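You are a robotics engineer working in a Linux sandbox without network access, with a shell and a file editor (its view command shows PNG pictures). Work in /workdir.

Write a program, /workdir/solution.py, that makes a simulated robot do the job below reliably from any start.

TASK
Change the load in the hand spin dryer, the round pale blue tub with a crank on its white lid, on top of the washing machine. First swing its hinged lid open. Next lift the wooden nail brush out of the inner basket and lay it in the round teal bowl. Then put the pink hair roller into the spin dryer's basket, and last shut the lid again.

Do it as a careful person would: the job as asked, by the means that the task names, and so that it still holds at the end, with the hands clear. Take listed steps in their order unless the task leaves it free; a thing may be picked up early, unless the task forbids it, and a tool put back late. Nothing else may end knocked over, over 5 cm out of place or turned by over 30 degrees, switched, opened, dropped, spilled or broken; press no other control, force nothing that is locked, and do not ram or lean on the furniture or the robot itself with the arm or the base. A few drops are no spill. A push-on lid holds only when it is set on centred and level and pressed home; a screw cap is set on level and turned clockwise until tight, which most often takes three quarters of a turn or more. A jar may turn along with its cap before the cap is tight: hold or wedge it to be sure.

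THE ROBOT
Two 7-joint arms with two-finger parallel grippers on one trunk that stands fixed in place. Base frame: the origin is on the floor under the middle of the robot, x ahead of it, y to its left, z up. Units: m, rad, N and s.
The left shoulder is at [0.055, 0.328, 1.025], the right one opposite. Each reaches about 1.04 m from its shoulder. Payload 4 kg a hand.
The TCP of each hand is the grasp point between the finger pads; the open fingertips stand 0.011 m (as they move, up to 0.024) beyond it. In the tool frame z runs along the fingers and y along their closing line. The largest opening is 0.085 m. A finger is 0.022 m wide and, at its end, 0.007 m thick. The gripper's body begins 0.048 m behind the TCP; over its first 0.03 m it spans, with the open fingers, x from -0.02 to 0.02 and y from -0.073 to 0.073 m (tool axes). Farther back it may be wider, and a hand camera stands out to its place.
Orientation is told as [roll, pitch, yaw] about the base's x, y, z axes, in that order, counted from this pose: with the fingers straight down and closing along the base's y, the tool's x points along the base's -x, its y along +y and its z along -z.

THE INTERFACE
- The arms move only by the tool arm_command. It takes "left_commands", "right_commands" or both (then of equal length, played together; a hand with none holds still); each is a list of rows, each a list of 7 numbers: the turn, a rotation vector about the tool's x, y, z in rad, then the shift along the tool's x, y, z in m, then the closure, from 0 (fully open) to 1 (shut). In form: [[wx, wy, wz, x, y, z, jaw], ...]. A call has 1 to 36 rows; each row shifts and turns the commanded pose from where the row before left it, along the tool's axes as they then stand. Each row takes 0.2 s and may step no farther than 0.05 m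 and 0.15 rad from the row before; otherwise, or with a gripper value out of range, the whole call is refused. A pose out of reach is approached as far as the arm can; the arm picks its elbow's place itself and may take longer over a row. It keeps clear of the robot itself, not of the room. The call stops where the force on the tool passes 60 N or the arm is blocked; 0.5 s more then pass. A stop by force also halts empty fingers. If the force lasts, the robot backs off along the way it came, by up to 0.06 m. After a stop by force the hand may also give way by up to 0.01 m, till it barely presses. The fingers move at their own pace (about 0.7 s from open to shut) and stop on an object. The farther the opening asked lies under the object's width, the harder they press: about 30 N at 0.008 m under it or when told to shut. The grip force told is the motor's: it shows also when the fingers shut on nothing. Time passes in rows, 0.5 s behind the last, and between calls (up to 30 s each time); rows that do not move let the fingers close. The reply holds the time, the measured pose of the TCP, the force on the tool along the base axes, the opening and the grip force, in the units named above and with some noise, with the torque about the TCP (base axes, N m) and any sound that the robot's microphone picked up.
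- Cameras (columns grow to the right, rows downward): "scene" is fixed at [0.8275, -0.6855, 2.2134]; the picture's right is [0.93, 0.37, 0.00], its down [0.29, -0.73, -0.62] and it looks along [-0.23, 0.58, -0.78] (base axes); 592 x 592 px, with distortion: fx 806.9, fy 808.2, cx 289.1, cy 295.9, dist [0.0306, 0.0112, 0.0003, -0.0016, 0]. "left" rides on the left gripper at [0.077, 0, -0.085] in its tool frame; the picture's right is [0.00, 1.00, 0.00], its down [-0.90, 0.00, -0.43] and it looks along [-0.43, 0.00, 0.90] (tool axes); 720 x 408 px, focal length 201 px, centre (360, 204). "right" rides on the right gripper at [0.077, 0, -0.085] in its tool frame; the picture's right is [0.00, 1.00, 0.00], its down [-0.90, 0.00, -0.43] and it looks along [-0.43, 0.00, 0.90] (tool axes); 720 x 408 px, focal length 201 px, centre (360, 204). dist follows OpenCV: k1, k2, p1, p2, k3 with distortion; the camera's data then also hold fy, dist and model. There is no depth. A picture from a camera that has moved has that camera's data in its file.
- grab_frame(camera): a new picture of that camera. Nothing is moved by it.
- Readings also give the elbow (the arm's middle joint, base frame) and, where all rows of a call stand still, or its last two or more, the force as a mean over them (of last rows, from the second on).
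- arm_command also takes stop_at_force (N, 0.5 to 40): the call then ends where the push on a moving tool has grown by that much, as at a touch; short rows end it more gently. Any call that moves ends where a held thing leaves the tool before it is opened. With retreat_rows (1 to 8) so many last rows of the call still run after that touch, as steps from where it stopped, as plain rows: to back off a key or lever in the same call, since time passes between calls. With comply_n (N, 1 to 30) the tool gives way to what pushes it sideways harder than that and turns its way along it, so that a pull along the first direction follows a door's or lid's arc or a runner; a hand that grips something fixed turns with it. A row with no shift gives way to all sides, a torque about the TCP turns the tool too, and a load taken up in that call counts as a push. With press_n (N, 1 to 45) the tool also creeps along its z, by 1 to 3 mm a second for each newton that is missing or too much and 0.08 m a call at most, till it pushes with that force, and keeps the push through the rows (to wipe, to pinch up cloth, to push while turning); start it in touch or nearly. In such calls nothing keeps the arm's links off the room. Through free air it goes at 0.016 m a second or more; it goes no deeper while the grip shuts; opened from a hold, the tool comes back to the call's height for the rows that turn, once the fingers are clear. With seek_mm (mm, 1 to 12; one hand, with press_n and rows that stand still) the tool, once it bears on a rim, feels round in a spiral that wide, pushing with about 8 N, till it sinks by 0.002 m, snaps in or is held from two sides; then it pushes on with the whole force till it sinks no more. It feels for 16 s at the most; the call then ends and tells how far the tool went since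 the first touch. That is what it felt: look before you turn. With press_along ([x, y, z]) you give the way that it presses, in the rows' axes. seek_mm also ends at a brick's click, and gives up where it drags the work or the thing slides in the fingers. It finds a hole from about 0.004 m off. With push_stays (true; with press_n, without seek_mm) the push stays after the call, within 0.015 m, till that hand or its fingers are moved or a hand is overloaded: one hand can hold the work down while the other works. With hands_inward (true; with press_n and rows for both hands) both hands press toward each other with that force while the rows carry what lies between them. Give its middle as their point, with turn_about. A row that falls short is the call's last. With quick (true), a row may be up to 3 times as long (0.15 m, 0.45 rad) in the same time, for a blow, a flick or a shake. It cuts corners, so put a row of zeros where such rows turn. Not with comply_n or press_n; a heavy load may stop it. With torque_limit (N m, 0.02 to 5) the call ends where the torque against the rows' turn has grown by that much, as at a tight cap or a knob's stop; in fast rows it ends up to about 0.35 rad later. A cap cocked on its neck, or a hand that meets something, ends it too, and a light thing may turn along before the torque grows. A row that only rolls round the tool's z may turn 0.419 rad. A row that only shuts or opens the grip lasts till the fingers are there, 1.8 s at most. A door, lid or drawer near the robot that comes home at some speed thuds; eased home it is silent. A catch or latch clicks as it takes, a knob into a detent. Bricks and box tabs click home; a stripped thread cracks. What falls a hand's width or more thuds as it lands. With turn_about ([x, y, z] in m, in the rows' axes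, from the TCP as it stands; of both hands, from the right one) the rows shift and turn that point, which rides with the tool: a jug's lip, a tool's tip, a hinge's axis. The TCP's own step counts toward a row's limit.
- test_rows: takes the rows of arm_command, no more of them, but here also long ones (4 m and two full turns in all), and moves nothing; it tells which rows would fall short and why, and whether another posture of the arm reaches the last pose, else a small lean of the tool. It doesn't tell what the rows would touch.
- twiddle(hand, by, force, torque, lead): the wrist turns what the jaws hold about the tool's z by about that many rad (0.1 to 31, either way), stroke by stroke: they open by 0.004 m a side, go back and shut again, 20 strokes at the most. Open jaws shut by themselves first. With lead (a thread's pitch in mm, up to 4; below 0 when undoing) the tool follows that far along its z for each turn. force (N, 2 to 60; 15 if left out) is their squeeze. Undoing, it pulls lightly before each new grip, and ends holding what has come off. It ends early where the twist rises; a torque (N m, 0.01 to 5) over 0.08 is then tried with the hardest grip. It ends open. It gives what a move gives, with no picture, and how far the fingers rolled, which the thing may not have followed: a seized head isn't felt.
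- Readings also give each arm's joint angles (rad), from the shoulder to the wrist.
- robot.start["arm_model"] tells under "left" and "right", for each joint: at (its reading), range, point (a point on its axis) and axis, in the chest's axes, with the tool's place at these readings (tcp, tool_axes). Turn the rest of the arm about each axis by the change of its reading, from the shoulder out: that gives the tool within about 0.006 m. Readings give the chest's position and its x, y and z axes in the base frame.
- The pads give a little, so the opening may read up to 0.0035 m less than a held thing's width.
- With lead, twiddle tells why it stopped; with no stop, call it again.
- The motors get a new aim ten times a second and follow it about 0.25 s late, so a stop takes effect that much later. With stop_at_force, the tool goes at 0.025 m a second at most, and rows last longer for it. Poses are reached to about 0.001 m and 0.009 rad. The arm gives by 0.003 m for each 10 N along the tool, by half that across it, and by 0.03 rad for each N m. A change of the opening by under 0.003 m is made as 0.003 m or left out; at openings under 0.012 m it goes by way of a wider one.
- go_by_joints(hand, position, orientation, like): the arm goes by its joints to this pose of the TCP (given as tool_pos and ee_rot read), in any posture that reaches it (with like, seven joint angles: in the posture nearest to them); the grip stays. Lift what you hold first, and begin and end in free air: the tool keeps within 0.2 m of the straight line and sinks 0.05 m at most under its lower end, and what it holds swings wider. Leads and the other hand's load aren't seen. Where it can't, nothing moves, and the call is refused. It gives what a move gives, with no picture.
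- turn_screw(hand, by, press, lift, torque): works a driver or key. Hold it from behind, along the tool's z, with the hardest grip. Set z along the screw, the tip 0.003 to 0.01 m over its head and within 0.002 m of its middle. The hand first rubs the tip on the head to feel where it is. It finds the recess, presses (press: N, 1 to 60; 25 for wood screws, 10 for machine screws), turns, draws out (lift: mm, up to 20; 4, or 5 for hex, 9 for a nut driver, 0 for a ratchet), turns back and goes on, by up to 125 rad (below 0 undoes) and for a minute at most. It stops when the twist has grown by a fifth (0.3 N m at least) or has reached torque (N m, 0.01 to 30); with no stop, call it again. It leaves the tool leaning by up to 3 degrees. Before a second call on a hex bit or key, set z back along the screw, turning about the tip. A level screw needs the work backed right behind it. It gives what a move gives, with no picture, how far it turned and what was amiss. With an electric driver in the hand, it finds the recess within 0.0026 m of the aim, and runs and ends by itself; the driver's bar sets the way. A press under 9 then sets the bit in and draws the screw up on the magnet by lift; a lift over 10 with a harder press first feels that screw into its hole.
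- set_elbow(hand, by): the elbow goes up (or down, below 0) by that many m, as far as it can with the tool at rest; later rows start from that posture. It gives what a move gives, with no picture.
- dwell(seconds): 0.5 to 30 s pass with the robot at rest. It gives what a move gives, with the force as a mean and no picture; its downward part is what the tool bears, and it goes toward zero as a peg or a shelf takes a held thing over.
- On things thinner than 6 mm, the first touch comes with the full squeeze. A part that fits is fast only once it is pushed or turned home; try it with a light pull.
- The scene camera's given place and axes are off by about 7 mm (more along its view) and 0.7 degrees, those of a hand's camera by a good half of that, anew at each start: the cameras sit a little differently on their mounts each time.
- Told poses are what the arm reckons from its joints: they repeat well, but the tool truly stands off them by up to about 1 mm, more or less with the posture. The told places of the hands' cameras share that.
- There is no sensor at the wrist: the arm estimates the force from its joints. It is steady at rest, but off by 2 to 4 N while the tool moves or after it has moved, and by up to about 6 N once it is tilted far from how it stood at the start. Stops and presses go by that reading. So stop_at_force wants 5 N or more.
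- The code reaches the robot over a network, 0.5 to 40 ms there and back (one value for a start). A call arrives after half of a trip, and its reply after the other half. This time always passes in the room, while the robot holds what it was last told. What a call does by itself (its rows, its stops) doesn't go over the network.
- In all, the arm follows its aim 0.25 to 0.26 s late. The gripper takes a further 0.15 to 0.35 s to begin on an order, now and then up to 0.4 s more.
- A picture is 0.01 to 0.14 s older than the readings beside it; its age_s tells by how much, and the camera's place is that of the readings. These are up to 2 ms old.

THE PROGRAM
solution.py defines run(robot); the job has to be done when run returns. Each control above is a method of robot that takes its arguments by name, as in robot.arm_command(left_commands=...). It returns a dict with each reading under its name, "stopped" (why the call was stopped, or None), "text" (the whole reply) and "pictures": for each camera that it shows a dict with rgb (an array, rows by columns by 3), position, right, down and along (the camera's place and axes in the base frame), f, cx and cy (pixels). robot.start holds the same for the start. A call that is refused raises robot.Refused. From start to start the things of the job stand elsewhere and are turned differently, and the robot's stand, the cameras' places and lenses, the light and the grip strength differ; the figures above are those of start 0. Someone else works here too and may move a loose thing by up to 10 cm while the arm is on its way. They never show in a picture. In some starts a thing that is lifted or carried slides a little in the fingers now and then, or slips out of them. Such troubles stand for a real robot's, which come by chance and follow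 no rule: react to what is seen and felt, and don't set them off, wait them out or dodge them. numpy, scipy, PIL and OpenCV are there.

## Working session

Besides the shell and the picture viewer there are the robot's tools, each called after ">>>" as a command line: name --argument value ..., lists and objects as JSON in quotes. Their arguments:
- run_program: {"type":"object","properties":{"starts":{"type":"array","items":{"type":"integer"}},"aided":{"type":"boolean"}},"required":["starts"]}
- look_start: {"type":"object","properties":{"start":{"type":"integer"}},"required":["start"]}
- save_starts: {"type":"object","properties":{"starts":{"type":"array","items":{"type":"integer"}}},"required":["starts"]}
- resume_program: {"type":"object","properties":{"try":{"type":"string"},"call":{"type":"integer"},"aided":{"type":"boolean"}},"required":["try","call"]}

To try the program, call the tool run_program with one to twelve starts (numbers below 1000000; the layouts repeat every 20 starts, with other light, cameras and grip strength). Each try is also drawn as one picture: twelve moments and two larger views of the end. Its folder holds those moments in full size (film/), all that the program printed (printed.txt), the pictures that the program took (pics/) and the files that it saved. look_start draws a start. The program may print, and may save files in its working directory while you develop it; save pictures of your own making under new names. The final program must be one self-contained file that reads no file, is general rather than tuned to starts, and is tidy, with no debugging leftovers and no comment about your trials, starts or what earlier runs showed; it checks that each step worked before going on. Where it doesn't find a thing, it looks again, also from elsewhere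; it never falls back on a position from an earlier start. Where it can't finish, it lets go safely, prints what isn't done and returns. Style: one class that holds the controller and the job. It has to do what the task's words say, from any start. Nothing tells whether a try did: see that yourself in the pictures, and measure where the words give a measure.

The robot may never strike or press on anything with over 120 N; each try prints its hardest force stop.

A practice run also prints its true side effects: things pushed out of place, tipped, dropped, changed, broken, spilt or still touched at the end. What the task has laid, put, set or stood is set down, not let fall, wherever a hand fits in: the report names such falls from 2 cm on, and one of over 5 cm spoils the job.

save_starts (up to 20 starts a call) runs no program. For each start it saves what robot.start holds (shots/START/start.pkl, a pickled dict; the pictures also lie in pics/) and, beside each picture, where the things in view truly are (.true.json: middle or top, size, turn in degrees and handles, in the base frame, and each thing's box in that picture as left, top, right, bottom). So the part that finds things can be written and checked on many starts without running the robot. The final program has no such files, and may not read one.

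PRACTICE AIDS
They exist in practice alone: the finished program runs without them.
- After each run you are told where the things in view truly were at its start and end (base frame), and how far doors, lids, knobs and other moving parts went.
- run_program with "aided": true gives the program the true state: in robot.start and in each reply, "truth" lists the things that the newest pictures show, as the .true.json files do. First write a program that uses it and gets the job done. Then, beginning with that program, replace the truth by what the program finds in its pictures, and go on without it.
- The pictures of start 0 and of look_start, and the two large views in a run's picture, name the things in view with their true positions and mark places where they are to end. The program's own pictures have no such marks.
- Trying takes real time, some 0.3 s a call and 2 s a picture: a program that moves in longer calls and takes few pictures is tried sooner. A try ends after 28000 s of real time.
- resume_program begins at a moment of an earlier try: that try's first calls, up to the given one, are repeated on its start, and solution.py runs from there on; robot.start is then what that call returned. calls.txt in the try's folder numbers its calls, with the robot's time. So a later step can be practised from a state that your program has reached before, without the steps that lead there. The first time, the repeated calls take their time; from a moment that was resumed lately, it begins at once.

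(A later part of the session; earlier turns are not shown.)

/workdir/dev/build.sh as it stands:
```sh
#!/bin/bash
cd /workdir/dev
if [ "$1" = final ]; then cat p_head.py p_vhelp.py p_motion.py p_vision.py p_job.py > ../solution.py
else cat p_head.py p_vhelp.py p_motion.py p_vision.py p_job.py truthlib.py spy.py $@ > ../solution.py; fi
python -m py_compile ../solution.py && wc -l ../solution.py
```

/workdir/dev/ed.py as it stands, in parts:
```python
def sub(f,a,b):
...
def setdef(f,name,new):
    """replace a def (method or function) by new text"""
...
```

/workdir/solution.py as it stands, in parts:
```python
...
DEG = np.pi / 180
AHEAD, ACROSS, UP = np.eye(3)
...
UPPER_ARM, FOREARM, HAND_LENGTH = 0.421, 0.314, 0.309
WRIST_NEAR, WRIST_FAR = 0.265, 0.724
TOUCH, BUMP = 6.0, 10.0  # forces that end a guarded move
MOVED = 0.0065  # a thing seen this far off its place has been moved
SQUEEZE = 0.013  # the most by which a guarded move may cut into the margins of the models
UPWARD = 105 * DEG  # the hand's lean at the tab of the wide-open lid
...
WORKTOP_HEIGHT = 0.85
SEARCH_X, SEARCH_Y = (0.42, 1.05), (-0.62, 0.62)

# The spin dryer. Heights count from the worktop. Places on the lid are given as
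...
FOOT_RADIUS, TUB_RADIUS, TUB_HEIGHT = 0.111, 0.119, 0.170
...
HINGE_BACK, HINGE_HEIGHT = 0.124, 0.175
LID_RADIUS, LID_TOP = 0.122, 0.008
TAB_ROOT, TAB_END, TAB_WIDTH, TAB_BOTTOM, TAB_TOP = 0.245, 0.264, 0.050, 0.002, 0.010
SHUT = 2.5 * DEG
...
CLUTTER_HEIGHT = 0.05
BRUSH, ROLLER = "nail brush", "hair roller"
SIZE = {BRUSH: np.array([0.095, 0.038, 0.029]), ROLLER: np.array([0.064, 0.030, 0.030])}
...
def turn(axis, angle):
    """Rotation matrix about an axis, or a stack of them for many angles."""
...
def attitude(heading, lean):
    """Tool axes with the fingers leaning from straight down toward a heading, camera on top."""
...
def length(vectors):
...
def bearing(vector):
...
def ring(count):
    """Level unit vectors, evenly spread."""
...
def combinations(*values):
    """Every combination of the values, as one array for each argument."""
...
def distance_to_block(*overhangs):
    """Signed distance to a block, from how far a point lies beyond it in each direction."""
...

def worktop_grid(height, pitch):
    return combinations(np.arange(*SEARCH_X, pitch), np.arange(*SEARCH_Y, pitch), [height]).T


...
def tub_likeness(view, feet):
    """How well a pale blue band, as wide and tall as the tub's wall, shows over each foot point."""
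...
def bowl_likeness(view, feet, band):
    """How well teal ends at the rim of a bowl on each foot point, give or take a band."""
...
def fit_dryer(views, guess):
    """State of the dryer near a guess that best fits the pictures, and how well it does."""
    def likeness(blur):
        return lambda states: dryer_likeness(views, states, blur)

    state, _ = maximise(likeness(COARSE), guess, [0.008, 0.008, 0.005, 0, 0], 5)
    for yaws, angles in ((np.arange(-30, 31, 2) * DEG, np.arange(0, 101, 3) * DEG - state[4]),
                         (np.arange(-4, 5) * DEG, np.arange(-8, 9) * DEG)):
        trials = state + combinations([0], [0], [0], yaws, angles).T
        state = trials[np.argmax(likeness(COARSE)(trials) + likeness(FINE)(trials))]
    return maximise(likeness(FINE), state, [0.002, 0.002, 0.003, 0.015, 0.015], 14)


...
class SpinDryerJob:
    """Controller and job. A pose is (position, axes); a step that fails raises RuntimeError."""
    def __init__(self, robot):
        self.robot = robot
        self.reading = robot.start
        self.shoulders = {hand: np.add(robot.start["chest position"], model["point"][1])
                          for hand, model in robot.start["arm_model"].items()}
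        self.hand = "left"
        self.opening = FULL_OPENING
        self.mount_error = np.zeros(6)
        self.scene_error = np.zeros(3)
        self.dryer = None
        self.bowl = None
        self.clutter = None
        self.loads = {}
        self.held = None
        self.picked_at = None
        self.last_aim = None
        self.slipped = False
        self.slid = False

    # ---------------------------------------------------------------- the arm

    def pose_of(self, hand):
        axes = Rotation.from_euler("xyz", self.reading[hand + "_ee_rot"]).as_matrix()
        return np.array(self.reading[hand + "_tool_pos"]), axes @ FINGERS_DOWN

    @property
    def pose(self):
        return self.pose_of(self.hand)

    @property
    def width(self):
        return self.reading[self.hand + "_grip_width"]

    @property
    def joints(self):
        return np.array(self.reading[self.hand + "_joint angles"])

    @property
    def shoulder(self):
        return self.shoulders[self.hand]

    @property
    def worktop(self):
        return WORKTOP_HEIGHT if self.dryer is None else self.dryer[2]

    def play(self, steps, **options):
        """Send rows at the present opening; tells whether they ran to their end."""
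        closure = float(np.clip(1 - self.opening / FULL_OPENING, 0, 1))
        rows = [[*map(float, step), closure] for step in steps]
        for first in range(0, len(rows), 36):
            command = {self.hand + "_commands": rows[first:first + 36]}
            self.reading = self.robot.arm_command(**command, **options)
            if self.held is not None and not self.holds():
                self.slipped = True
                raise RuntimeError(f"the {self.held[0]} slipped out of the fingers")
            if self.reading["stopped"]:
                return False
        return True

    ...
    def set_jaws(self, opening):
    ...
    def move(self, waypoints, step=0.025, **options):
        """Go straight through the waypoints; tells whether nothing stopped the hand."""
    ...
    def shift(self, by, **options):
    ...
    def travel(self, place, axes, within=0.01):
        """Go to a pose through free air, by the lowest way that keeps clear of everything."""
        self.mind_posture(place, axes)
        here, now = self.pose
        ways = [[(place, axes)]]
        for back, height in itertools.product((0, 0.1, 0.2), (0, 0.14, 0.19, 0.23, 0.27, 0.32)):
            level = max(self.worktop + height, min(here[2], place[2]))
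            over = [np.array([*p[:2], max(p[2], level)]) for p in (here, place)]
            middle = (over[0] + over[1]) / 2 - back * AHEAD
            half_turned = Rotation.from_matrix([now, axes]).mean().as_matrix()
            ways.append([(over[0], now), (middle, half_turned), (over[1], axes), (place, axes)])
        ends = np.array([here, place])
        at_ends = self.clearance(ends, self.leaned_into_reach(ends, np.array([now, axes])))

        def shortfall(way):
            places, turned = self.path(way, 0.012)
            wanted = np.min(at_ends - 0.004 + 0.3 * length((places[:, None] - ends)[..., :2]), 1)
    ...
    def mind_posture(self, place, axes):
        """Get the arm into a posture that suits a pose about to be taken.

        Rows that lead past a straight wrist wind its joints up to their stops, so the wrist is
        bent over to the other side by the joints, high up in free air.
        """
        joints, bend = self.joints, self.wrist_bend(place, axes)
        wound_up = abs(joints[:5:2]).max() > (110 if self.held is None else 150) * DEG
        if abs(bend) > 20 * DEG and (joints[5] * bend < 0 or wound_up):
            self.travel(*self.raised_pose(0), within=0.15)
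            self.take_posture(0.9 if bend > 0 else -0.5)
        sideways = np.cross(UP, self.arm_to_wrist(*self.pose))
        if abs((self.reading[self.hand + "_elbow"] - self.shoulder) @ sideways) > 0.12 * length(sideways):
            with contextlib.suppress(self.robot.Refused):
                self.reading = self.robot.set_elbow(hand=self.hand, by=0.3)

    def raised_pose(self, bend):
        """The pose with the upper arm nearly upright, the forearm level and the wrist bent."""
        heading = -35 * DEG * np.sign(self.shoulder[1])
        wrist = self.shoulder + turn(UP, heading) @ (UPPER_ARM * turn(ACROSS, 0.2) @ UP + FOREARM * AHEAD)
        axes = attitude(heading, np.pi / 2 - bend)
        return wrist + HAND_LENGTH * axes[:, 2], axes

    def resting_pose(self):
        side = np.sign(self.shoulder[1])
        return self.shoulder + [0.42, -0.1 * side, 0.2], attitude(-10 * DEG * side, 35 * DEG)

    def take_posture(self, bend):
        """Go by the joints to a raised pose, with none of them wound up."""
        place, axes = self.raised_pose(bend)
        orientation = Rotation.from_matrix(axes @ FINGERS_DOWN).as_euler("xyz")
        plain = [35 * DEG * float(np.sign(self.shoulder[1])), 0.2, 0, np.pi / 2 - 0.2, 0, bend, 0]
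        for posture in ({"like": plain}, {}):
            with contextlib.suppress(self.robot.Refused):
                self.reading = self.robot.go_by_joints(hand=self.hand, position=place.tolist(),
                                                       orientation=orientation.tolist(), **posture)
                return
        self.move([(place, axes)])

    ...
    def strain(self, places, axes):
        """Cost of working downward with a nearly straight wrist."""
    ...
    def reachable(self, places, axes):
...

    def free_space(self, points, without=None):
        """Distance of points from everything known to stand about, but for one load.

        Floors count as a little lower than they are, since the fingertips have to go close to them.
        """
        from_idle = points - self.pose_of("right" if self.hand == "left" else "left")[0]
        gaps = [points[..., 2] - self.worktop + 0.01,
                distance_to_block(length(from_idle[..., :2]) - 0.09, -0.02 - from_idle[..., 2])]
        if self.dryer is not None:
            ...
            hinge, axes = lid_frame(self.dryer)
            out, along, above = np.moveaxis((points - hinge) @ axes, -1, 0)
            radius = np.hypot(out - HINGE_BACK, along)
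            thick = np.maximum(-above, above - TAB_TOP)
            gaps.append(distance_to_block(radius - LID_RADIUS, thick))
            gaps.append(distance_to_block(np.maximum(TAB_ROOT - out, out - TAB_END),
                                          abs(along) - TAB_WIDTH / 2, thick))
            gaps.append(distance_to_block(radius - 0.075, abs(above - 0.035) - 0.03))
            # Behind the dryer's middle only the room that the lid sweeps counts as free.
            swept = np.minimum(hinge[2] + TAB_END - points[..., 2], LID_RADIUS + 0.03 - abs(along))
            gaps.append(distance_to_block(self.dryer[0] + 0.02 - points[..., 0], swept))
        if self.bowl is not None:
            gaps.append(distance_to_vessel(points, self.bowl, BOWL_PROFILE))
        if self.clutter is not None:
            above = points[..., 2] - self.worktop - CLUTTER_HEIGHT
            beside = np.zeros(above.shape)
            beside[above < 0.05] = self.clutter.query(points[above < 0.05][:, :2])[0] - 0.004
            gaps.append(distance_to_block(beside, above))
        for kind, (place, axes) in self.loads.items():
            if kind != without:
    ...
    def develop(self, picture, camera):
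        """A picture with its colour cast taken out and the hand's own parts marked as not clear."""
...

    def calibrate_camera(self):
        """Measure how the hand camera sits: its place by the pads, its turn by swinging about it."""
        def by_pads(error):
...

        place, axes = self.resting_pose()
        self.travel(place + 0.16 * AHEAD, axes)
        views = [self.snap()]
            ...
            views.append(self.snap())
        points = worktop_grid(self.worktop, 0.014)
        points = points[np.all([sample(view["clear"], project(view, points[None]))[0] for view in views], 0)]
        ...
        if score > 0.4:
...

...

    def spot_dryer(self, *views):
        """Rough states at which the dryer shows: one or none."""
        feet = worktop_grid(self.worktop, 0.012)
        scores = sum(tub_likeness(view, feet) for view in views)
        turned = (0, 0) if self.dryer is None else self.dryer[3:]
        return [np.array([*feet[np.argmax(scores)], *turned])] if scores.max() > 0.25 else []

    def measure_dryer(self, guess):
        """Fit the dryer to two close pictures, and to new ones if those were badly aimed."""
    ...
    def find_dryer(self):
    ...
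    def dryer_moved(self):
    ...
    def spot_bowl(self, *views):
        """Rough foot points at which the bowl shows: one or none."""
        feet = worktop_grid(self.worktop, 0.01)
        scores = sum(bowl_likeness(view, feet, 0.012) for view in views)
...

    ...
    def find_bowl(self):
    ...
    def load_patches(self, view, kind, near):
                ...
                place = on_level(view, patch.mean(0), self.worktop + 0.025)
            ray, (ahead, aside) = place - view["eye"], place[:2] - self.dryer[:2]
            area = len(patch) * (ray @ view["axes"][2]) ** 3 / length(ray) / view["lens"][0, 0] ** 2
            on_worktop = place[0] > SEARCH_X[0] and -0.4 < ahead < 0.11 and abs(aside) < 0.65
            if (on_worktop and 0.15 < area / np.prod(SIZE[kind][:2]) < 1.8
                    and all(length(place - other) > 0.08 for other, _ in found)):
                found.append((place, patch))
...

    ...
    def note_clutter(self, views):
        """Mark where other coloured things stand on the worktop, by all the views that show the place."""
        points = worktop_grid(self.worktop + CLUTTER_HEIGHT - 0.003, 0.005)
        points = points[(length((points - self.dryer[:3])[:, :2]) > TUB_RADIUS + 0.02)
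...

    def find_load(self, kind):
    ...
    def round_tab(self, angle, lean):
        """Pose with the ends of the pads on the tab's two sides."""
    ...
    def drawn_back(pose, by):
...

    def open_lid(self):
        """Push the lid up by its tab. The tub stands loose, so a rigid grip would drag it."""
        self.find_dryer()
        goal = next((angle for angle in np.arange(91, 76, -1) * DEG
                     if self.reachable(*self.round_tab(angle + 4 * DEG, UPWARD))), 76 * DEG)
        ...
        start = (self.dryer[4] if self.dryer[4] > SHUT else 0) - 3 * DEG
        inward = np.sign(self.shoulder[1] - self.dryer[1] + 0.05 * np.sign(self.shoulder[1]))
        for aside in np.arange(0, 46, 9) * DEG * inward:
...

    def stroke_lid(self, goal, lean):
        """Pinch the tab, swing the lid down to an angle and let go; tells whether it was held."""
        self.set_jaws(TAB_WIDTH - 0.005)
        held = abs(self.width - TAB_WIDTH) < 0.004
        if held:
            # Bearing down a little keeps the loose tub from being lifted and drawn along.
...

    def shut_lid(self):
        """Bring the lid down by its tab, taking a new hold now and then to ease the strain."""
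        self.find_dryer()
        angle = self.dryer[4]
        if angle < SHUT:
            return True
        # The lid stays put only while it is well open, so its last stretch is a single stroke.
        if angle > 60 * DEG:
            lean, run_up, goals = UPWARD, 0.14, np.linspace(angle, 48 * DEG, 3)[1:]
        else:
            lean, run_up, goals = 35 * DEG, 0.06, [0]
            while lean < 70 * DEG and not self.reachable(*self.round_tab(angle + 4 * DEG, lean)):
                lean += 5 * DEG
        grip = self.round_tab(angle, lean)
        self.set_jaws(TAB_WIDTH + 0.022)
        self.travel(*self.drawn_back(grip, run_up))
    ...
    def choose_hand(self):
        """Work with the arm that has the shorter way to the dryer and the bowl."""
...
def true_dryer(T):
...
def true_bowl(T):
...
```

```bash
cd /workdir && cat > /tmp/e1.py <<'E'
exec(open('dev/ed.py').read())
sub(H,'''WRIST_NEAR, WRIST_FAR = 0.265, 0.724
''','''WRIST_NEAR, WRIST_FAR = 0.265, 0.724
BASKET_REACH = 0.858  # up to this far from the shoulder, the hand gets down into the basket
''')
sub(H,'''SEARCH_X, SEARCH_Y = (0.42, 1.05), (-0.62, 0.62)
''','''SEARCH_RANGE = (0.33, 1.0)
ROUND_DRYER = np.array([(-0.42, -0.62), (0.12, 0.62)])  # corners of a patch, in the dryer's axes
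''')
setdef(P,'worktop_grid','''def level_grid(corners, height, pitch):
    return combinations(*[np.arange(*ends, pitch) for ends in np.transpose(corners)], [height]).T''')
sub(P,"np.arange(-30, 31, 2) * DEG","np.arange(-46, 47, 2) * DEG")
sub(M,'''        self.dryer = None
''','''        self.dryer = None
        self.dryer_home = None
''')
sub(M,'''    def play(self, steps''','''    @property
    def front(self):
        """Axes that face the work: the robot's own, unless the dryer stands out to the arm's side."""
        side = np.sign(self.shoulder[1])
        outward = 0 if self.dryer is None else side * bearing(self.dryer[:3] - self.shoulder)
        return turn(UP, side * max(outward, 0))

    def from_dryer(self, points):
        """How far points lie behind, to the left of and above the middle of the dryer's foot."""
        return (points - self.dryer[:3]) @ turn(UP, self.dryer[3])

    def by_dryer(self, offsets):
        return self.dryer[:3] + offsets @ turn(UP, -self.dryer[3])

    def play(self, steps''')
sub(M,"- back * AHEAD","- back * self.front @ AHEAD")
setdef(M,'raised_pose','''    def raised_pose(self, bend):
        """The pose with the upper arm nearly upright, the forearm level and the wrist bent."""
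        heading = bearing(self.front @ AHEAD) - 35 * DEG * np.sign(self.shoulder[1])
        wrist = self.shoulder + turn(UP, heading) @ (UPPER_ARM * turn(ACROSS, 0.2) @ UP + FOREARM * AHEAD)
        axes = attitude(heading, np.pi / 2 - bend)
        return wrist + HAND_LENGTH * axes[:, 2], axes''')
setdef(M,'resting_pose','''    def resting_pose(self):
        side = np.sign(self.shoulder[1])
        return (self.shoulder + self.front @ [0.42, -0.1 * side, 0.2],
                self.front @ attitude(-10 * DEG * side, 35 * DEG))''')
sub(M,"plain = [35 * DEG * float(np.sign(self.shoulder[1])), 0.2","plain = [-float(bearing(axes[:, 2])), 0.2")
sub(M,'''            # Behind the dryer's middle only the room that the lid sweeps counts as free.
            swept = np.minimum(hinge[2] + TAB_END - points[..., 2], LID_RADIUS + 0.03 - abs(along))
            gaps.append(distance_to_block(self.dryer[0] + 0.02 - points[..., 0], swept))
''','''            gaps.append(self.gap_to_back(points))
''')
sub(M,'''    def free_space(self''','''    def gap_to_back(self, points):
        """Behind the dryer's middle, only the lid's sweep and the ways to known things count as free."""
        behind, aside, above = np.moveaxis(self.from_dryer(points), -1, 0)
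        things = [self.bowl, *(place for place, _ in self.loads.values())]
        lanes = [np.minimum(x + 0.08 - behind, 0.1 - abs(aside - y))
                 for x, y, _ in (self.from_dryer(thing) for thing in things if thing is not None)]
        inside = np.max([LID_RADIUS + 0.03 - abs(aside), *lanes], 0)
        return distance_to_block(0.02 - behind, np.minimum(inside, HINGE_HEIGHT + TAB_END - above))

    def free_space(self''')
sub(V,"place + 0.16 * AHEAD","place + 0.16 * self.front @ AHEAD")
sub(V,"points = worktop_grid(self.worktop, 0.014)","points = self.places_in_range(0.014)")
sub(V,"feet = worktop_grid(self.worktop, 0.012)","feet = self.places_in_range(0.012)")
sub(V,"feet = worktop_grid(self.worktop, 0.01)","feet = self.places_in_range(0.01)")
sub(V,'''    def calibrate_camera(self''','''    def places_in_range(self, pitch):
        """Points on the worktop's level that either arm might work at."""
        points = level_grid([(0.15, -1.3), (1.1, 1.3)], self.worktop, pitch)
        span = np.min([length((points - shoulder)[:, :2]) for shoulder in self.shoulders.values()], 0)
        return points[(SEARCH_RANGE[0] < span) & (span < SEARCH_RANGE[1])]

    def calibrate_camera(self''')
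setdef(V,'spot_dryer','''    def spot_dryer(self, *views):
        """Rough states at which the dryer shows, taken to face the robot: one or none."""
        feet = self.places_in_range(0.012)
        scores = sum(tub_likeness(view, feet) for view in views)
        foot = feet[np.argmax(scores)]
        yaw = bearing(foot - np.clip(foot, self.shoulders["right"], self.shoulders["left"]))
        lid = 0 if self.dryer is None else self.dryer[4]
        return [np.array([*foot, yaw, lid])] if scores.max() > 0.25 else []''')
sub(V,'''            ray, (ahead, aside) = place - view["eye"], place[:2] - self.dryer[:2]
''','''            ray, offset = place - view["eye"], self.from_dryer(place)[:2]
''')
sub(V,'''            on_worktop = place[0] > SEARCH_X[0] and -0.4 < ahead < 0.11 and abs(aside) < 0.65
            if (on_worktop and 0.15 < area / np.prod(SIZE[kind][:2]) < 1.8
''','''            if (np.all((ROUND_DRYER[0] < offset) & (offset < ROUND_DRYER[1]))
                    and (place - self.shoulder) @ self.front @ AHEAD > SEARCH_RANGE[0]
                    and 0.15 < area / np.prod(SIZE[kind][:2]) < 1.8
''')
sub(V,"points = worktop_grid(self.worktop + CLUTTER_HEIGHT - 0.003, 0.005)","points = self.by_dryer(level_grid(ROUND_DRYER, CLUTTER_HEIGHT - 0.003, 0.005))")
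sub(J,'''    def open_lid(self):
        """Push the lid up by its tab. The tub stands loose, so a rigid grip would drag it."""
        self.find_dryer()
''','''    def reach_for_tab(self):
        """Bring the open hand up to the tab, from above unless the lid is well open; gives its lean."""
        angle = self.dryer[4]
        lean, run_up = (UPWARD, 0.14) if angle > 60 * DEG else (35 * DEG, 0.06)
        while lean < 70 * DEG and not self.reachable(*self.round_tab(angle + 4 * DEG, lean)):
            lean += 5 * DEG
        grip = self.round_tab(angle, lean)
        self.set_jaws(TAB_WIDTH + 0.022)
        self.travel(*self.drawn_back(grip, run_up))
        if self.dryer_moved():
            raise RuntimeError("the spin dryer has moved")
        self.move([self.drawn_back(grip, 0.05)])
        return lean

    def pinch_tab(self, lean):
        """Close in on the tab and take it by its sides; tells whether it is held."""
        if not self.move([self.round_tab(self.dryer[4], lean)], 0.005, stop_at_force=TOUCH):
            return False
        self.set_jaws(TAB_WIDTH - 0.005)
        return abs(self.width - TAB_WIDTH) < 0.004

    def way_into_reach(self):
        """How far the shut dryer must come forward for the hand to get into it, if it has the room."""
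        excess = length((self.dryer[:3] - self.shoulder)[:2]) - BASKET_REACH
        if excess < MOVED or self.dryer[4] > SHUT:
            return 0
        self.find_bowl()
        self.find_load(ROLLER)
        ways = np.linspace(0, excess, 20)
        fender = (TUB_RADIUS + 0.015) * ring(72)[21:52] + 0.04 * UP
        gaps = self.free_space(self.by_dryer(fender - ways[:, None, None] * AHEAD)).min(1)
        return ways[np.minimum.accumulate(gaps) > 0.005].max(initial=0)

    def slide_dryer(self, way):
        """Slide the shut dryer straight back by its tab, or forward for a way below zero."""
        by = turn(UP, self.dryer[3]) @ [way, 0, 0]
        if self.pinch_tab(self.reach_for_tab()) and self.shift(by, step=0.004, stop_at_force=2 * BUMP):
            self.dryer = self.dryer + [*by, 0, 0]
        self.set_jaws(TAB_WIDTH + 0.022)
        self.move([self.drawn_back(self.pose, 0.07)])

    def open_lid(self):
        """Push the lid up by its tab. The tub stands loose, so a rigid grip would drag it."""
        self.find_dryer()
        way = self.way_into_reach()
        if way > MOVED:
            if self.dryer_home is None:
                self.dryer_home = self.dryer[:3]
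            self.slide_dryer(-way)
            return False
''')
sub(J,"inward = np.sign(self.shoulder[1] - self.dryer[1] + 0.05 * np.sign(self.shoulder[1]))","inward = np.sign(self.from_dryer(self.shoulder)[1] + 0.05 * np.sign(self.shoulder[1]))")
sub(J,'''        self.set_jaws(TAB_WIDTH - 0.005)
        held = abs(self.width - TAB_WIDTH) < 0.004
''','''        held = self.pinch_tab(lean)
''')
setdef(J,'shut_lid','''    def shut_lid(self):
        """Bring the lid down by its tab, taking a new hold now and then to ease the strain."""
        self.find_dryer()
        if self.dryer[4] < SHUT:
            if self.dryer_home is None or self.from_dryer(self.dryer_home)[0] < 2 * MOVED:
                return True
            self.slide_dryer(self.from_dryer(self.dryer_home)[0])
            return False
        lean = self.reach_for_tab()
        # The lid stays put only while it is well open, so its last stretch is a single stroke.
        for goal in np.linspace(self.dryer[4], 48 * DEG, 3)[1:] if lean == UPWARD else [0]:
            if not self.stroke_lid(goal, lean):
                break
        self.move([self.drawn_back(self.pose, 0.07)])
        return False''')
E
python /tmp/e1.py && dev/build.sh && awk 'length>110' dev/p_*.py
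cat > dev/t41.py <<'E'
import os; os.environ['OMP_NUM_THREADS']='1'; os.environ['OPENBLAS_NUM_THREADS']='1'
import pickle,types,sys,glob,json,time
exec(open('solution.py').read())
cv2.setNumThreads(1)
def one(d):
    st=pickle.load(open(d+'/start.pkl','rb')); T={}
    for f in glob.glob(d+'/pics/*.true.json'):
        q=json.load(open(f)); q=q if isinstance(q,list) else q.get('things',q)
        for x in q: T[x['name']]=x
    j=SpinDryerJob(types.SimpleNamespace(start=st)); t=time.process_time(); j.choose_hand(); t=time.process_time()-t
    D,B=true_dryer(T),true_bowl(T)
    views=[j.develop(p,n) for n,p in st['pictures'].items()]
    out=[]
    for f,pitch,tr in((tub_likeness,0.012,D),(lambda v,x:bowl_likeness(v,x,0.012),0.01,B)):
        feet=j.places_in_range(pitch); sc=sum(f(v,feet) for v in views); far=length(feet[:,:2]-tr[:2])>0.15
        out+=[sc[~far].max(),sc[far].max()]
    return int(d[6:]),j.hand,None if j.dryer is None else (length((j.dryer-D)[:2]),np.degrees(j.dryer[3]-D[3])),None if j.bowl is None else length((j.bowl-B)[:2]),out,t
if __name__=='__main__':
    from multiprocessing import Pool
    R=Pool(os.cpu_count()).map(one,glob.glob('shots/*'))
    O=np.array([r[4] for r in R]); print(len(R),np.percentile(O,[0,5,50,95,100],0).round(2),np.mean([r[5] for r in R]))
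    for r in sorted(R):
        if r[2] is None or r[3] is None or r[2][0]>0.06 or r[3]>0.06 or abs(r[2][1])>8 or r[4][0]<1.3*r[4][1] or r[4][2]<1.2*r[4][3] or r[0] in(56,96): print(r)
E
nproc; timeout 550 python dev/t41.py
```

```text
1425 ../solution.py
2
150 [[0.6  0.23 0.85 0.03]
 [0.91 0.29 1.03 0.08]
 [1.45 0.4  1.47 0.26]
 [2.14 0.54 2.02 0.42]
 [2.32 0.69 2.25 0.59]] 0.5825112701800002
(56, 'left', (np.float64(0.01799963885747393), np.float64(-2.042246613954468)), np.float64(0.008944271910000657), [np.float32(1.2779922), np.float32(0.55565625), np.float32(1.1229901), np.float32(0.15970212)], 0.6038064679999997)
(96, 'left', (np.float64(0.04122605608487362), np.float64(-0.4330662527116503)), np.float64(0.010000000000001008), [np.float32(1.1527966), np.float32(0.32901406), np.float32(1.1595066), np.float32(0.039565824)], 0.6188584220000024)
(216, 'left', (np.float64(0.07696095602501074), np.float64(1.8330016066985884)), np.float64(0.03820994634908716), [np.float32(1.1738355), np.float32(0.5014968), np.float32(0.9015018), np.float32(0.27048916)], 0.5378442629999967)
```

>>> run_program --starts '[16,56,216,76]' --aided true

```text
start 16: the program ran to its end; ended at 345 s after 177 calls; force stops 0; side effects: none; picture: runs/037_start16/film.png
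truly, at the start (base frame, m): hand spin dryer lid middle [0.917, 0.104, 1.035], turned to -0.0 degrees (shut 0.0, open 100.0); mixing bowl middle [0.663, -0.038, 0.887], turned 62.0 degrees; hair roller middle [0.794, -0.049, 0.889], turned 3.0 degrees; tumble dryer water tank middle [0.582, -0.403, 0.776], slid to 0.0 (shut 0.0, open 0.2); washing machine start button middle [0.542, -0.213, 0.768], slid to -0.0 (shut 0.0, open 0.002); face cloth middle [0.679, -0.459, 0.863], its own corners [[0.615, -0.566, 0.86], [0.619, -0.566, 0.867], [0.638, -0.347, 0.866], [0.634, -0.347, 0.86]], 53% lying open; tumble dryer program dial middle [0.485, -0.58, 0.784], turned to -0.0 degrees (shut 0.0, open 315.0)
truly, at the end (base frame, m): hand spin dryer lid middle [0.916, 0.105, 1.035], turned to -0.0 degrees (shut 0.0, open 100.0); nail brush middle [0.664, -0.037, 0.877], turned 29.0 degrees; mixing bowl middle [0.663, -0.038, 0.887], turned 62.0 degrees; tumble dryer water tank middle [0.582, -0.403, 0.776], slid to 0.0 (shut 0.0, open 0.2); face cloth middle [0.679, -0.459, 0.863], its own corners [[0.615, -0.566, 0.86], [0.619, -0.566, 0.867], [0.638, -0.347, 0.866], [0.634, -0.347, 0.86]], 53% lying open; tumble dryer program dial middle [0.485, -0.58, 0.784], turned to -0.0 degrees (shut 0.0, open 315.0)
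truly, parts that move: hand spin dryer lid turns from 0 (shut) to 100 (open) degrees: -0 at the start, -0 to 93.1 on the way, -0 at the end; tumble dryer water tank slides from 0 (shut) to 200 (open) mm: 0 at the start, 0 to 0 on the way, 0 at the end; washing machine start button slides from 0 (shut) to 2 (open) mm: -0 at the start, -0 to -0 on the way, -0 at the end; tumble dryer program dial turns from 0 (shut) to 315 (open) degrees: -0 at the start, -0 to -0 on the way, -0 at the end; spin dryer crank turns from 0 (shut) to 360 (open) degrees: 0 at the start, 0 to 0 on the way, 0 at the end; washing machine program dial turns from 0 (shut) to 315 (open) degrees: -0 at the start, -0 to -0 on the way, -0 at the end; washing machine soap drawer slides from 0 (shut) to 200 (open) mm: 0 at the start, 0 to 0 on the way, 0 at the end; spin dryer basket turns from 0 (shut) to 360 (open) degrees: 0.1 at the start, -0.3 to 0.1 on the way, -0.3 at the end

start 56: the program ran to its end; ended at 285 s after 143 calls; force stops 0; side effects: none; picture: runs/037_start56/film.png
truly, at the start (base frame, m): hand spin dryer lid middle [0.575, 0.722, 1.032], turned to -0.0 degrees (shut 0.0, open 100.0); mixing bowl middle [0.496, 0.442, 0.884], turned 107.0 degrees; hair roller middle [0.596, 0.527, 0.886], turned 48.0 degrees; washing machine soap drawer middle [0.311, 0.621, 0.773], slid to 0.0 (shut 0.0, open 0.2); spin dryer crank middle [0.548, 0.699, 1.056], turned to 0.0 degrees (shut 0.0, open 360.0)
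truly, at the end (base frame, m): hand spin dryer lid middle [0.572, 0.719, 1.032], turned to -0.0 degrees (shut 0.0, open 100.0); nail brush middle [0.494, 0.443, 0.873], turned 14.0 degrees; mixing bowl middle [0.496, 0.442, 0.884], turned 107.0 degrees; spin dryer crank middle [0.546, 0.696, 1.056], turned to -0.0 degrees (shut 0.0, open 360.0); lid middle [0.824, 0.58, 1.12], turned -49.0 degrees; hand spin dryer middle [0.572, 0.719, 0.939], turned -49.0 degrees; laundry capsule middle [0.669, 0.487, 0.868], turned -49.0 degrees; laundry capsule middle [0.704, 0.517, 0.868], turned -49.0 degrees; laundry capsule tub middle [0.706, 0.479, 0.879], turned -49.0 degrees; laundry capsule middle [0.708, 0.441, 0.868], turned -49.0 degrees
truly, parts that move: hand spin dryer lid turns from 0 (shut) to 100 (open) degrees: -0 at the start, -0 to 93.6 on the way, -0 at the end; washing machine soap drawer slides from 0 (shut) to 200 (open) mm: 0 at the start, 0 to 0 on the way, 0 at the end; spin dryer crank turns from 0 (shut) to 360 (open) degrees: 0 at the start, 0 to 0 on the way, -0 at the end; washing machine program dial turns from 0 (shut) to 315 (open) degrees: -0 at the start, -0 to -0 on the way, -0 at the end; washing machine power button slides from 0 (shut) to 2 (open) mm: -0 at the start, -0 to -0 on the way, -0 at the end; washing machine start button slides from 0 (shut) to 2 (open) mm: -0 at the start, -0 to -0 on the way, -0 at the end; spin dryer basket turns from 0 (shut) to 360 (open) degrees: -0 at the start, -0 to 1.8 on the way, 1.6 at the end; spin dryer basket turns from 0 (shut) to 360 (open) degrees: -0 at the start, -0 to 1.8 on the way, 1.8 at the end
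Trying again: the spin dryer has moved.

start 216: the program ran to its end; ended at 255 s after 135 calls; force stops 0; side effects: none; picture: runs/037_start216/film.png
truly, at the start (base frame, m): hand spin dryer lid middle [0.575, 0.722, 1.031], turned to -0.0 degrees (shut 0.0, open 100.0); mixing bowl middle [0.496, 0.442, 0.883], turned 107.0 degrees; hair roller middle [0.596, 0.527, 0.884], turned 48.0 degrees; washing machine soap drawer middle [0.311, 0.621, 0.772], slid to 0.0 (shut 0.0, open 0.2); spin dryer crank middle [0.548, 0.699, 1.055], turned to 0.0 degrees (shut 0.0, open 360.0)
truly, at the end (base frame, m): hand spin dryer lid middle [0.572, 0.72, 1.031], turned to -0.0 degrees (shut 0.0, open 100.0); nail brush middle [0.493, 0.443, 0.872], turned 15.0 degrees; mixing bowl middle [0.496, 0.442, 0.883], turned 107.0 degrees; spin dryer crank middle [0.545, 0.697, 1.055], turned to 0.0 degrees (shut 0.0, open 360.0); lid middle [0.824, 0.58, 1.119], turned -49.0 degrees; hand spin dryer middle [0.572, 0.72, 0.938], turned -50.0 degrees; laundry capsule middle [0.669, 0.487, 0.866], turned -49.0 degrees; laundry capsule middle [0.704, 0.517, 0.866], turned -49.0 degrees; laundry capsule tub middle [0.706, 0.479, 0.877], turned -49.0 degrees; laundry capsule middle [0.708, 0.441, 0.866], turned -49.0 degrees
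truly, parts that move: hand spin dryer lid turns from 0 (shut) to 100 (open) degrees: -0 at the start, -0 to 94 on the way, -0 at the end; washing machine soap drawer slides from 0 (shut) to 200 (open) mm: 0 at the start, 0 to 0 on the way, 0 at the end; spin dryer crank turns from 0 (shut) to 360 (open) degrees: 0 at the start, 0 to 0 on the way, 0 at the end; washing machine program dial turns from 0 (shut) to 315 (open) degrees: -0 at the start, -0 to -0 on the way, -0 at the end; washing machine power button slides from 0 (shut) to 2 (open) mm: -0 at the start, -0 to -0 on the way, -0 at the end; washing machine start button slides from 0 (shut) to 2 (open) mm: -0 at the start, -0 to -0 on the way, -0 at the end; spin dryer basket turns from 0 (shut) to 360 (open) degrees: -0 at the start, -0 to 0.5 on the way, 0.5 at the end; spin dryer basket turns from 0 (shut) to 360 (open) degrees: -0 at the start, -0 to 0.2 on the way, 0.2 at the end

start 76: the program ran to its end; ended at 367 s after 196 calls; force stops 0; side effects: none; picture: runs/037_start76/film.png
truly, at the start (base frame, m): hand spin dryer lid middle [0.917, 0.104, 1.023], turned to -0.0 degrees (shut 0.0, open 100.0); mixing bowl middle [0.663, -0.038, 0.875], turned 62.0 degrees; hair roller middle [0.794, -0.049, 0.877], turned 3.0 degrees; tumble dryer water tank middle [0.582, -0.403, 0.763], slid to 0.0 (shut 0.0, open 0.2); face cloth middle [0.679, -0.459, 0.85], its own corners [[0.615, -0.566, 0.848], [0.619, -0.566, 0.855], [0.638, -0.347, 0.854], [0.634, -0.347, 0.848]], 53% lying open; tumble dryer program dial middle [0.485, -0.58, 0.771], turned to -0.0 degrees (shut 0.0, open 315.0)
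truly, at the end (base frame, m): hand spin dryer lid middle [0.916, 0.104, 1.023], turned to -0.0 degrees (shut 0.0, open 100.0); nail brush middle [0.662, -0.038, 0.864], turned -31.0 degrees; mixing bowl middle [0.663, -0.038, 0.875], turned 62.0 degrees; tumble dryer water tank middle [0.582, -0.403, 0.763], slid to 0.0 (shut 0.0, open 0.2); face cloth middle [0.679, -0.459, 0.85], its own corners [[0.615, -0.566, 0.848], [0.619, -0.566, 0.855], [0.638, -0.347, 0.854], [0.634, -0.347, 0.848]], 53% lying open; tumble dryer program dial middle [0.485, -0.58, 0.771], turned to -0.0 degrees (shut 0.0, open 315.0)
truly, parts that move: hand spin dryer lid turns from 0 (shut) to 100 (open) degrees: -0 at the start, -0 to 93.3 on the way, -0 at the end; tumble dryer water tank slides from 0 (shut) to 200 (open) mm: 0 at the start, 0 to 0 on the way, 0 at the end; tumble dryer program dial turns from 0 (shut) to 315 (open) degrees: -0 at the start, -0 to -0 on the way, -0 at the end; spin dryer crank turns from 0 (shut) to 360 (open) degrees: 0 at the start, 0 to 0 on the way, 0 at the end; washing machine program dial turns from 0 (shut) to 315 (open) degrees: -0 at the start, -0 to -0 on the way, -0 at the end; washing machine soap drawer slides from 0 (shut) to 200 (open) mm: 0 at the start, 0 to 0 on the way, 0 at the end; spin dryer basket turns from 0 (shut) to 360 (open) degrees: -0.1 at the start, -0.3 to 0.1 on the way, -0.3 at the end; spin dryer basket turns from 0 (shut) to 360 (open) degrees: -0.1 at the start, -0.1 to 0.1 on the way, -0.1 at the end
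Trying again: the nail brush slipped out of the fingers.
```

```bash
cd /workdir && python dev/rep.py 034; grep -h "slide_dryer\|find_dryer (.err" runs/034_start16/log.txt | cut -c1-260
```

```text
grep: runs/034_start16/log.txt: No such file or directory
```

```bash
cd /workdir && python dev/rep.py 037; grep -h "slide_dryer\|find_dryer (.err" runs/037_start16/log.txt | cut -c1-215; grep -h -B3 -A1 "has moved" runs/037_start56/log.txt | cut -c1-250; grep -h "drift" runs/037_start56/log.txt runs/037_start216/log.txt| grep dryer
```

```text
037_start16 t345.0 ez1.19 q2>0.2 elb0 F8 D38 B0 | 1.1 1.2 1.9 0.5 1.2 | 0.4 0.5 1.1 | 1.6 0.3 1.1 | gaps[4, 4]
037_start56 t285.1 ez1.33 q2>-0.1 elb0 F6 D4 B0 | 3.0 1.0 3.1 0.5 1.3 | 0.6 1.3 0.3 | 1.6 1.2 0.3 | gaps[16, 10]
037_start76 t366.9 ez1.19 q2>0.2 elb0 F7 D37 B0 | 0.6 1.6 2.2 0.4 0.8 | 0.7 1.7 2.2 | 1.0 1.4 2.7 | gaps[2, 6, 7]
      #69 131.9 pick_up/rise/shift n14 STOP stopped in row 6 (left hand): the held thing left the tool; the commanded  LEFT
037_start216 t254.9 ez1.33 q2>-0.1 elb1 F5 D4 B0 | 2.0 1.4 2.4 0.6 1.8 | 0.4 1.2 2.2 | 0.5 0.7 2.2 | gaps[18, 9]
  = find_dryer ('err', array([ 0.4, -0.3, -1.1, -0.3,  0. ]))
#24 49.9 open_lid/slide_dryer/reach_for_tab/set_jaws n1 p[ 0.686 -0.132  0.977] lean45 F[ 0. -2. -2.] w0.0725 g0.0 |q[ 1.1  0.9  0.6  1.   0.2  0.8 -1. ] e[0.22 0.03 1.28]| D[0.919 0.104 0.857] -0.0 R[0.794 -0.049 0
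#25 53.0 open_lid/slide_dryer/reach_for_tab/travel n12 p[0.747 0.118 1.096] lean35 F[ 1. -2. -2.] w0.0725 g0.0 |q[ 0.5  0.6  0.2  1.1  0.   0.9 -0.2] e[0.27 0.23 1.37]| D[0.919 0.104 0.857] -0.0 R[0.794 -0.049 0.889
  ~ drift open_lid/slide_dryer/reach_for_tab/dryer_moved (array([0., 0.]), array([0.57, 0.57]))
#27 54.1 open_lid/slide_dryer/reach_for_tab n1 p[0.752 0.117 1.088] lean35 F[ 2. -2. -2.] w0.0725 g0.1 |q[ 0.5  0.6  0.2  1.1  0.   0.9 -0.3] e[0.28 0.22 1.37]| D[0.919 0.104 0.857] -0.0 R[0.794 -0.049 0.889] B[0.66
#28 56.9 open_lid/slide_dryer/pinch_tab n11 p[0.781 0.114 1.046] lean35 F[-0. -2. -1.] w0.0725 g0.1 |q[ 0.5  0.7  0.2  1.  -0.   0.8 -0.2] e[0.31 0.22 1.35]| D[0.919 0.104 0.857] -0.0 R[0.794 -0.049 0.889] B[0.663 -
#29 58.7 open_lid/slide_dryer/pinch_tab/set_jaws n1 p[0.781 0.114 1.046] lean35 F[-0. -1. -1.] w0.05 g25.6 |q[ 0.5  0.7  0.2  1.  -0.   0.8 -0.2] e[0.31 0.22 1.35]| D[0.918 0.104 0.857] -0.0 R[0.794 -0.049 0.889] B[
#30 61.0 open_lid/slide_dryer/shift n9 p[0.746 0.118 1.046] lean35 F[ 4. -1. -1.] w0.05 g25.5 |q[ 0.5  0.6  0.2  1.2  0.   0.7 -0.3] e[0.27 0.22 1.37]| D[0.884 0.107 0.857] -0.0 R[0.794 -0.049 0.889] B[0.663 -0.038 
#31 62.3 open_lid/slide_dryer/set_jaws n1 p[0.745 0.118 1.046] lean35 F[ 1. -2. -2.] w0.0729 g0.1 |q[ 0.5  0.6  0.2  1.2  0.   0.7 -0.3] e[0.27 0.22 1.37]| D[0.884 0.107 0.857] -0.0 R[0.794 -0.049 0.889] B[0.663 -0.
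#32 63.6 open_lid/slide_dryer n3 p[0.705 0.122 1.103] lean35 F[-1. -2. -3.] w0.0729 g0.0 |q[ 0.5  0.5  0.3  1.2  0.   0.8 -0.3] e[0.23 0.23 1.4 ]| D[0.884 0.107 0.857] -0.0 R[0.794 -0.049 0.889] B[0.663 -0.038 0.887
  = find_dryer ('err', array([ 1.1, -0.3, -1.9, -0. ,  0.2]))
  = find_dryer ('err', array([-0.9, -1. ,  0.7,  0.5,  1.2]))
  = find_dryer ('err', array([ 0.9, -1.2,  0.2,  0.3,  0.6]))
  = find_dryer ('err', array([-0.2,  0.4, -1.8, -0.3,  0.4]))
  = find_dryer ('err', array([ 1. , -0.3, -1. ,  0.2,  0.1]))
#157 297.0 shut_lid/slide_dryer/reach_for_tab/set_jaws n1 p[0.674 0.122 1.063] lean76 F[ 0. -0. -5.] w0.0725 g0.0 |q[ 0.6  0.5  0.1  2.1 -0.6 -0.8  0.3] e[0.22 0.22 1.4 ]| D[0.881 0.108 0.857] -0.0 N[0.664 -0.037 0.
#158 301.3 shut_lid/slide_dryer/reach_for_tab/travel/mind_posture/travel n18 p[ 0.635 -0.078  1.436] lean90 F[ 1. -0. -5.] w0.0725 g0.2 |q[ 0.7  0.2  0.1  1.4 -0.5  0.   0.5] e[0.13 0.28 1.44]| D[0.881 0.108 0.857] 
#159 304.6 shut_lid/slide_dryer/reach_for_tab/travel/mind_posture/take_posture  p[ 0.538 -0.01   1.196] lean39 F[-2. -3. -1.] w0.0725 g0.0 |q[ 0.6  0.2 -0.   1.4  0.   0.9 -0. ] e[0.13 0.29 1.44]| D[0.881 0.108 0.85
#160 307.2 shut_lid/slide_dryer/reach_for_tab/travel n10 p[0.708 0.121 1.097] lean35 F[-0. -1. -1.] w0.0725 g0.0 |q[ 0.5  0.5  0.2  1.2  0.1  0.8 -0.3] e[0.24 0.24 1.39]| D[0.881 0.108 0.857] -0.0 N[0.664 -0.037 0.8
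  ~ drift shut_lid/slide_dryer/reach_for_tab/dryer_moved (array([0., 0.]), array([0.57, 0.57]))
#162 308.4 shut_lid/slide_dryer/reach_for_tab n1 p[0.714 0.12  1.088] lean35 F[ 0. -2. -3.] w0.0725 g0.0 |q[ 0.5  0.5  0.2  1.2  0.1  0.8 -0.3] e[0.24 0.23 1.39]| D[0.881 0.108 0.857] -0.0 N[0.664 -0.037 0.877] R[0.
#163 310.9 shut_lid/slide_dryer/pinch_tab n10 p[0.743 0.117 1.047] lean35 F[-0. -2. -2.] w0.0725 g0.0 |q[ 0.5  0.6  0.2  1.2  0.1  0.8 -0.3] e[0.28 0.22 1.37]| D[0.881 0.108 0.857] -0.0 N[0.664 -0.037 0.877] R[0.928
#164 313.5 shut_lid/slide_dryer/pinch_tab/set_jaws n1 p[0.743 0.118 1.047] lean35 F[ 0. -2. -2.] w0.05 g25.4 |q[ 0.5  0.6  0.2  1.2  0.1  0.8 -0.3] e[0.27 0.22 1.37]| D[0.881 0.108 0.857] -0.0 N[0.664 -0.037 0.877] 
#165 316.0 shut_lid/slide_dryer/shift n10 p[0.779 0.115 1.047] lean35 F[-2. -2. -2.] w0.05 g25.5 |q[ 0.4  0.7  0.2  1.   0.   0.8 -0.3] e[0.31 0.22 1.35]| D[0.918 0.105 0.857] -0.0 N[0.664 -0.037 0.877] R[0.965 0.09
#166 317.3 shut_lid/slide_dryer/set_jaws n1 p[0.78  0.116 1.047] lean35 F[ 0. -1. -2.] w0.0729 g0.1 |q[ 0.4  0.7  0.2  1.   0.1  0.8 -0.3] e[0.3  0.22 1.35]| D[0.918 0.105 0.857] -0.0 N[0.664 -0.037 0.877] R[0.965 0
#167 318.6 shut_lid/slide_dryer n3 p[0.74  0.118 1.104] lean35 F[-1. -1. -2.] w0.0729 g0.2 |q[ 0.5  0.6  0.2  1.1  0.1  0.9 -0.3] e[0.26 0.23 1.38]| D[0.918 0.105 0.857] -0.0 N[0.664 -0.037 0.877] R[0.965 0.093 0.93
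  = find_dryer ('err', array([ 0.3, -0.1, -1.1, -0.2,  0.1]))
#14 31.2 open_lid/travel/mind_posture/take_posture  p[0.723 0.354 1.585] lean119 F[ 2. -3. -3.] w0.0 g29.0 |q[-0.   0.2  0.   1.4  0.  -0.5 -0. ] e[0.14 0.34 1.44]| D[0.577 0.723 0.854] -0.0 R[0.596 0.527 0.886] B[0.496 0.442 0.884] 
#15 37.6 open_lid/travel n29 p[0.454 0.576 1.011] lean75 F[ 0. -0. -3.] w0.0 g29.2 |q[ 0.1  0.5  0.   2.4 -1.4 -1.2  0.3] e[0.26 0.31 1.39]| D[0.577 0.723 0.854] -0.0 R[0.596 0.527 0.886] B[0.496 0.442 0.884] 
  ~ drift open_lid/dryer_moved (array([4., 8.]), array([0.54, 0.61]))
Trying again: the spin dryer has moved.
#17 39.0 recover/let_go/set_jaws n1 p[0.454 0.576 1.012] lean75 F[ 0. -0. -2.] w0.0141 g0.1 |q[ 0.1  0.5  0.   2.4 -1.4 -1.2  0.3] e[0.26 0.31 1.4 ]| D[0.577 0.723 0.854] -0.0 R[0.596 0.527 0.886] B[0.496 0.442 0.884] 
  ~ drift open_lid/dryer_moved (array([4., 8.]), array([0.54, 0.61]))
  ~ drift open_lid/dryer_moved (array([0., 0.]), array([0.5, 0.5]))
  ~ drift set_down/descend/dryer_moved (array([0., 0.]), array([0.49, 0.49]))
  ~ drift set_down/descend/dryer_moved (array([0., 0.]), array([0.45, 0.45]))
  ~ drift set_down/descend/dryer_moved (array([0., 0.]), array([0.25, 0.25]))
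  ~ drift shut_lid/reach_for_tab/dryer_moved (array([0., 0.]), array([0.33, 0.33]))
  ~ drift shut_lid/reach_for_tab/dryer_moved (array([0., 0.]), array([0.55, 0.55]))
  ~ drift open_lid/dryer_moved (array([0., 0.]), array([0.7, 0.7]))
  ~ drift set_down/descend/dryer_moved (array([0., 0.]), array([0.52, 0.52]))
  ~ drift set_down/descend/dryer_moved (array([0., 0.]), array([0.46, 0.46]))
  ~ drift set_down/descend/dryer_moved (array([0., 0.]), array([0.25, 0.25]))
  ~ drift shut_lid/reach_for_tab/dryer_moved (array([0., 0.]), array([0.35, 0.35]))
  ~ drift shut_lid/reach_for_tab/dryer_moved (array([0., 0.]), array([0.54, 0.54]))
```

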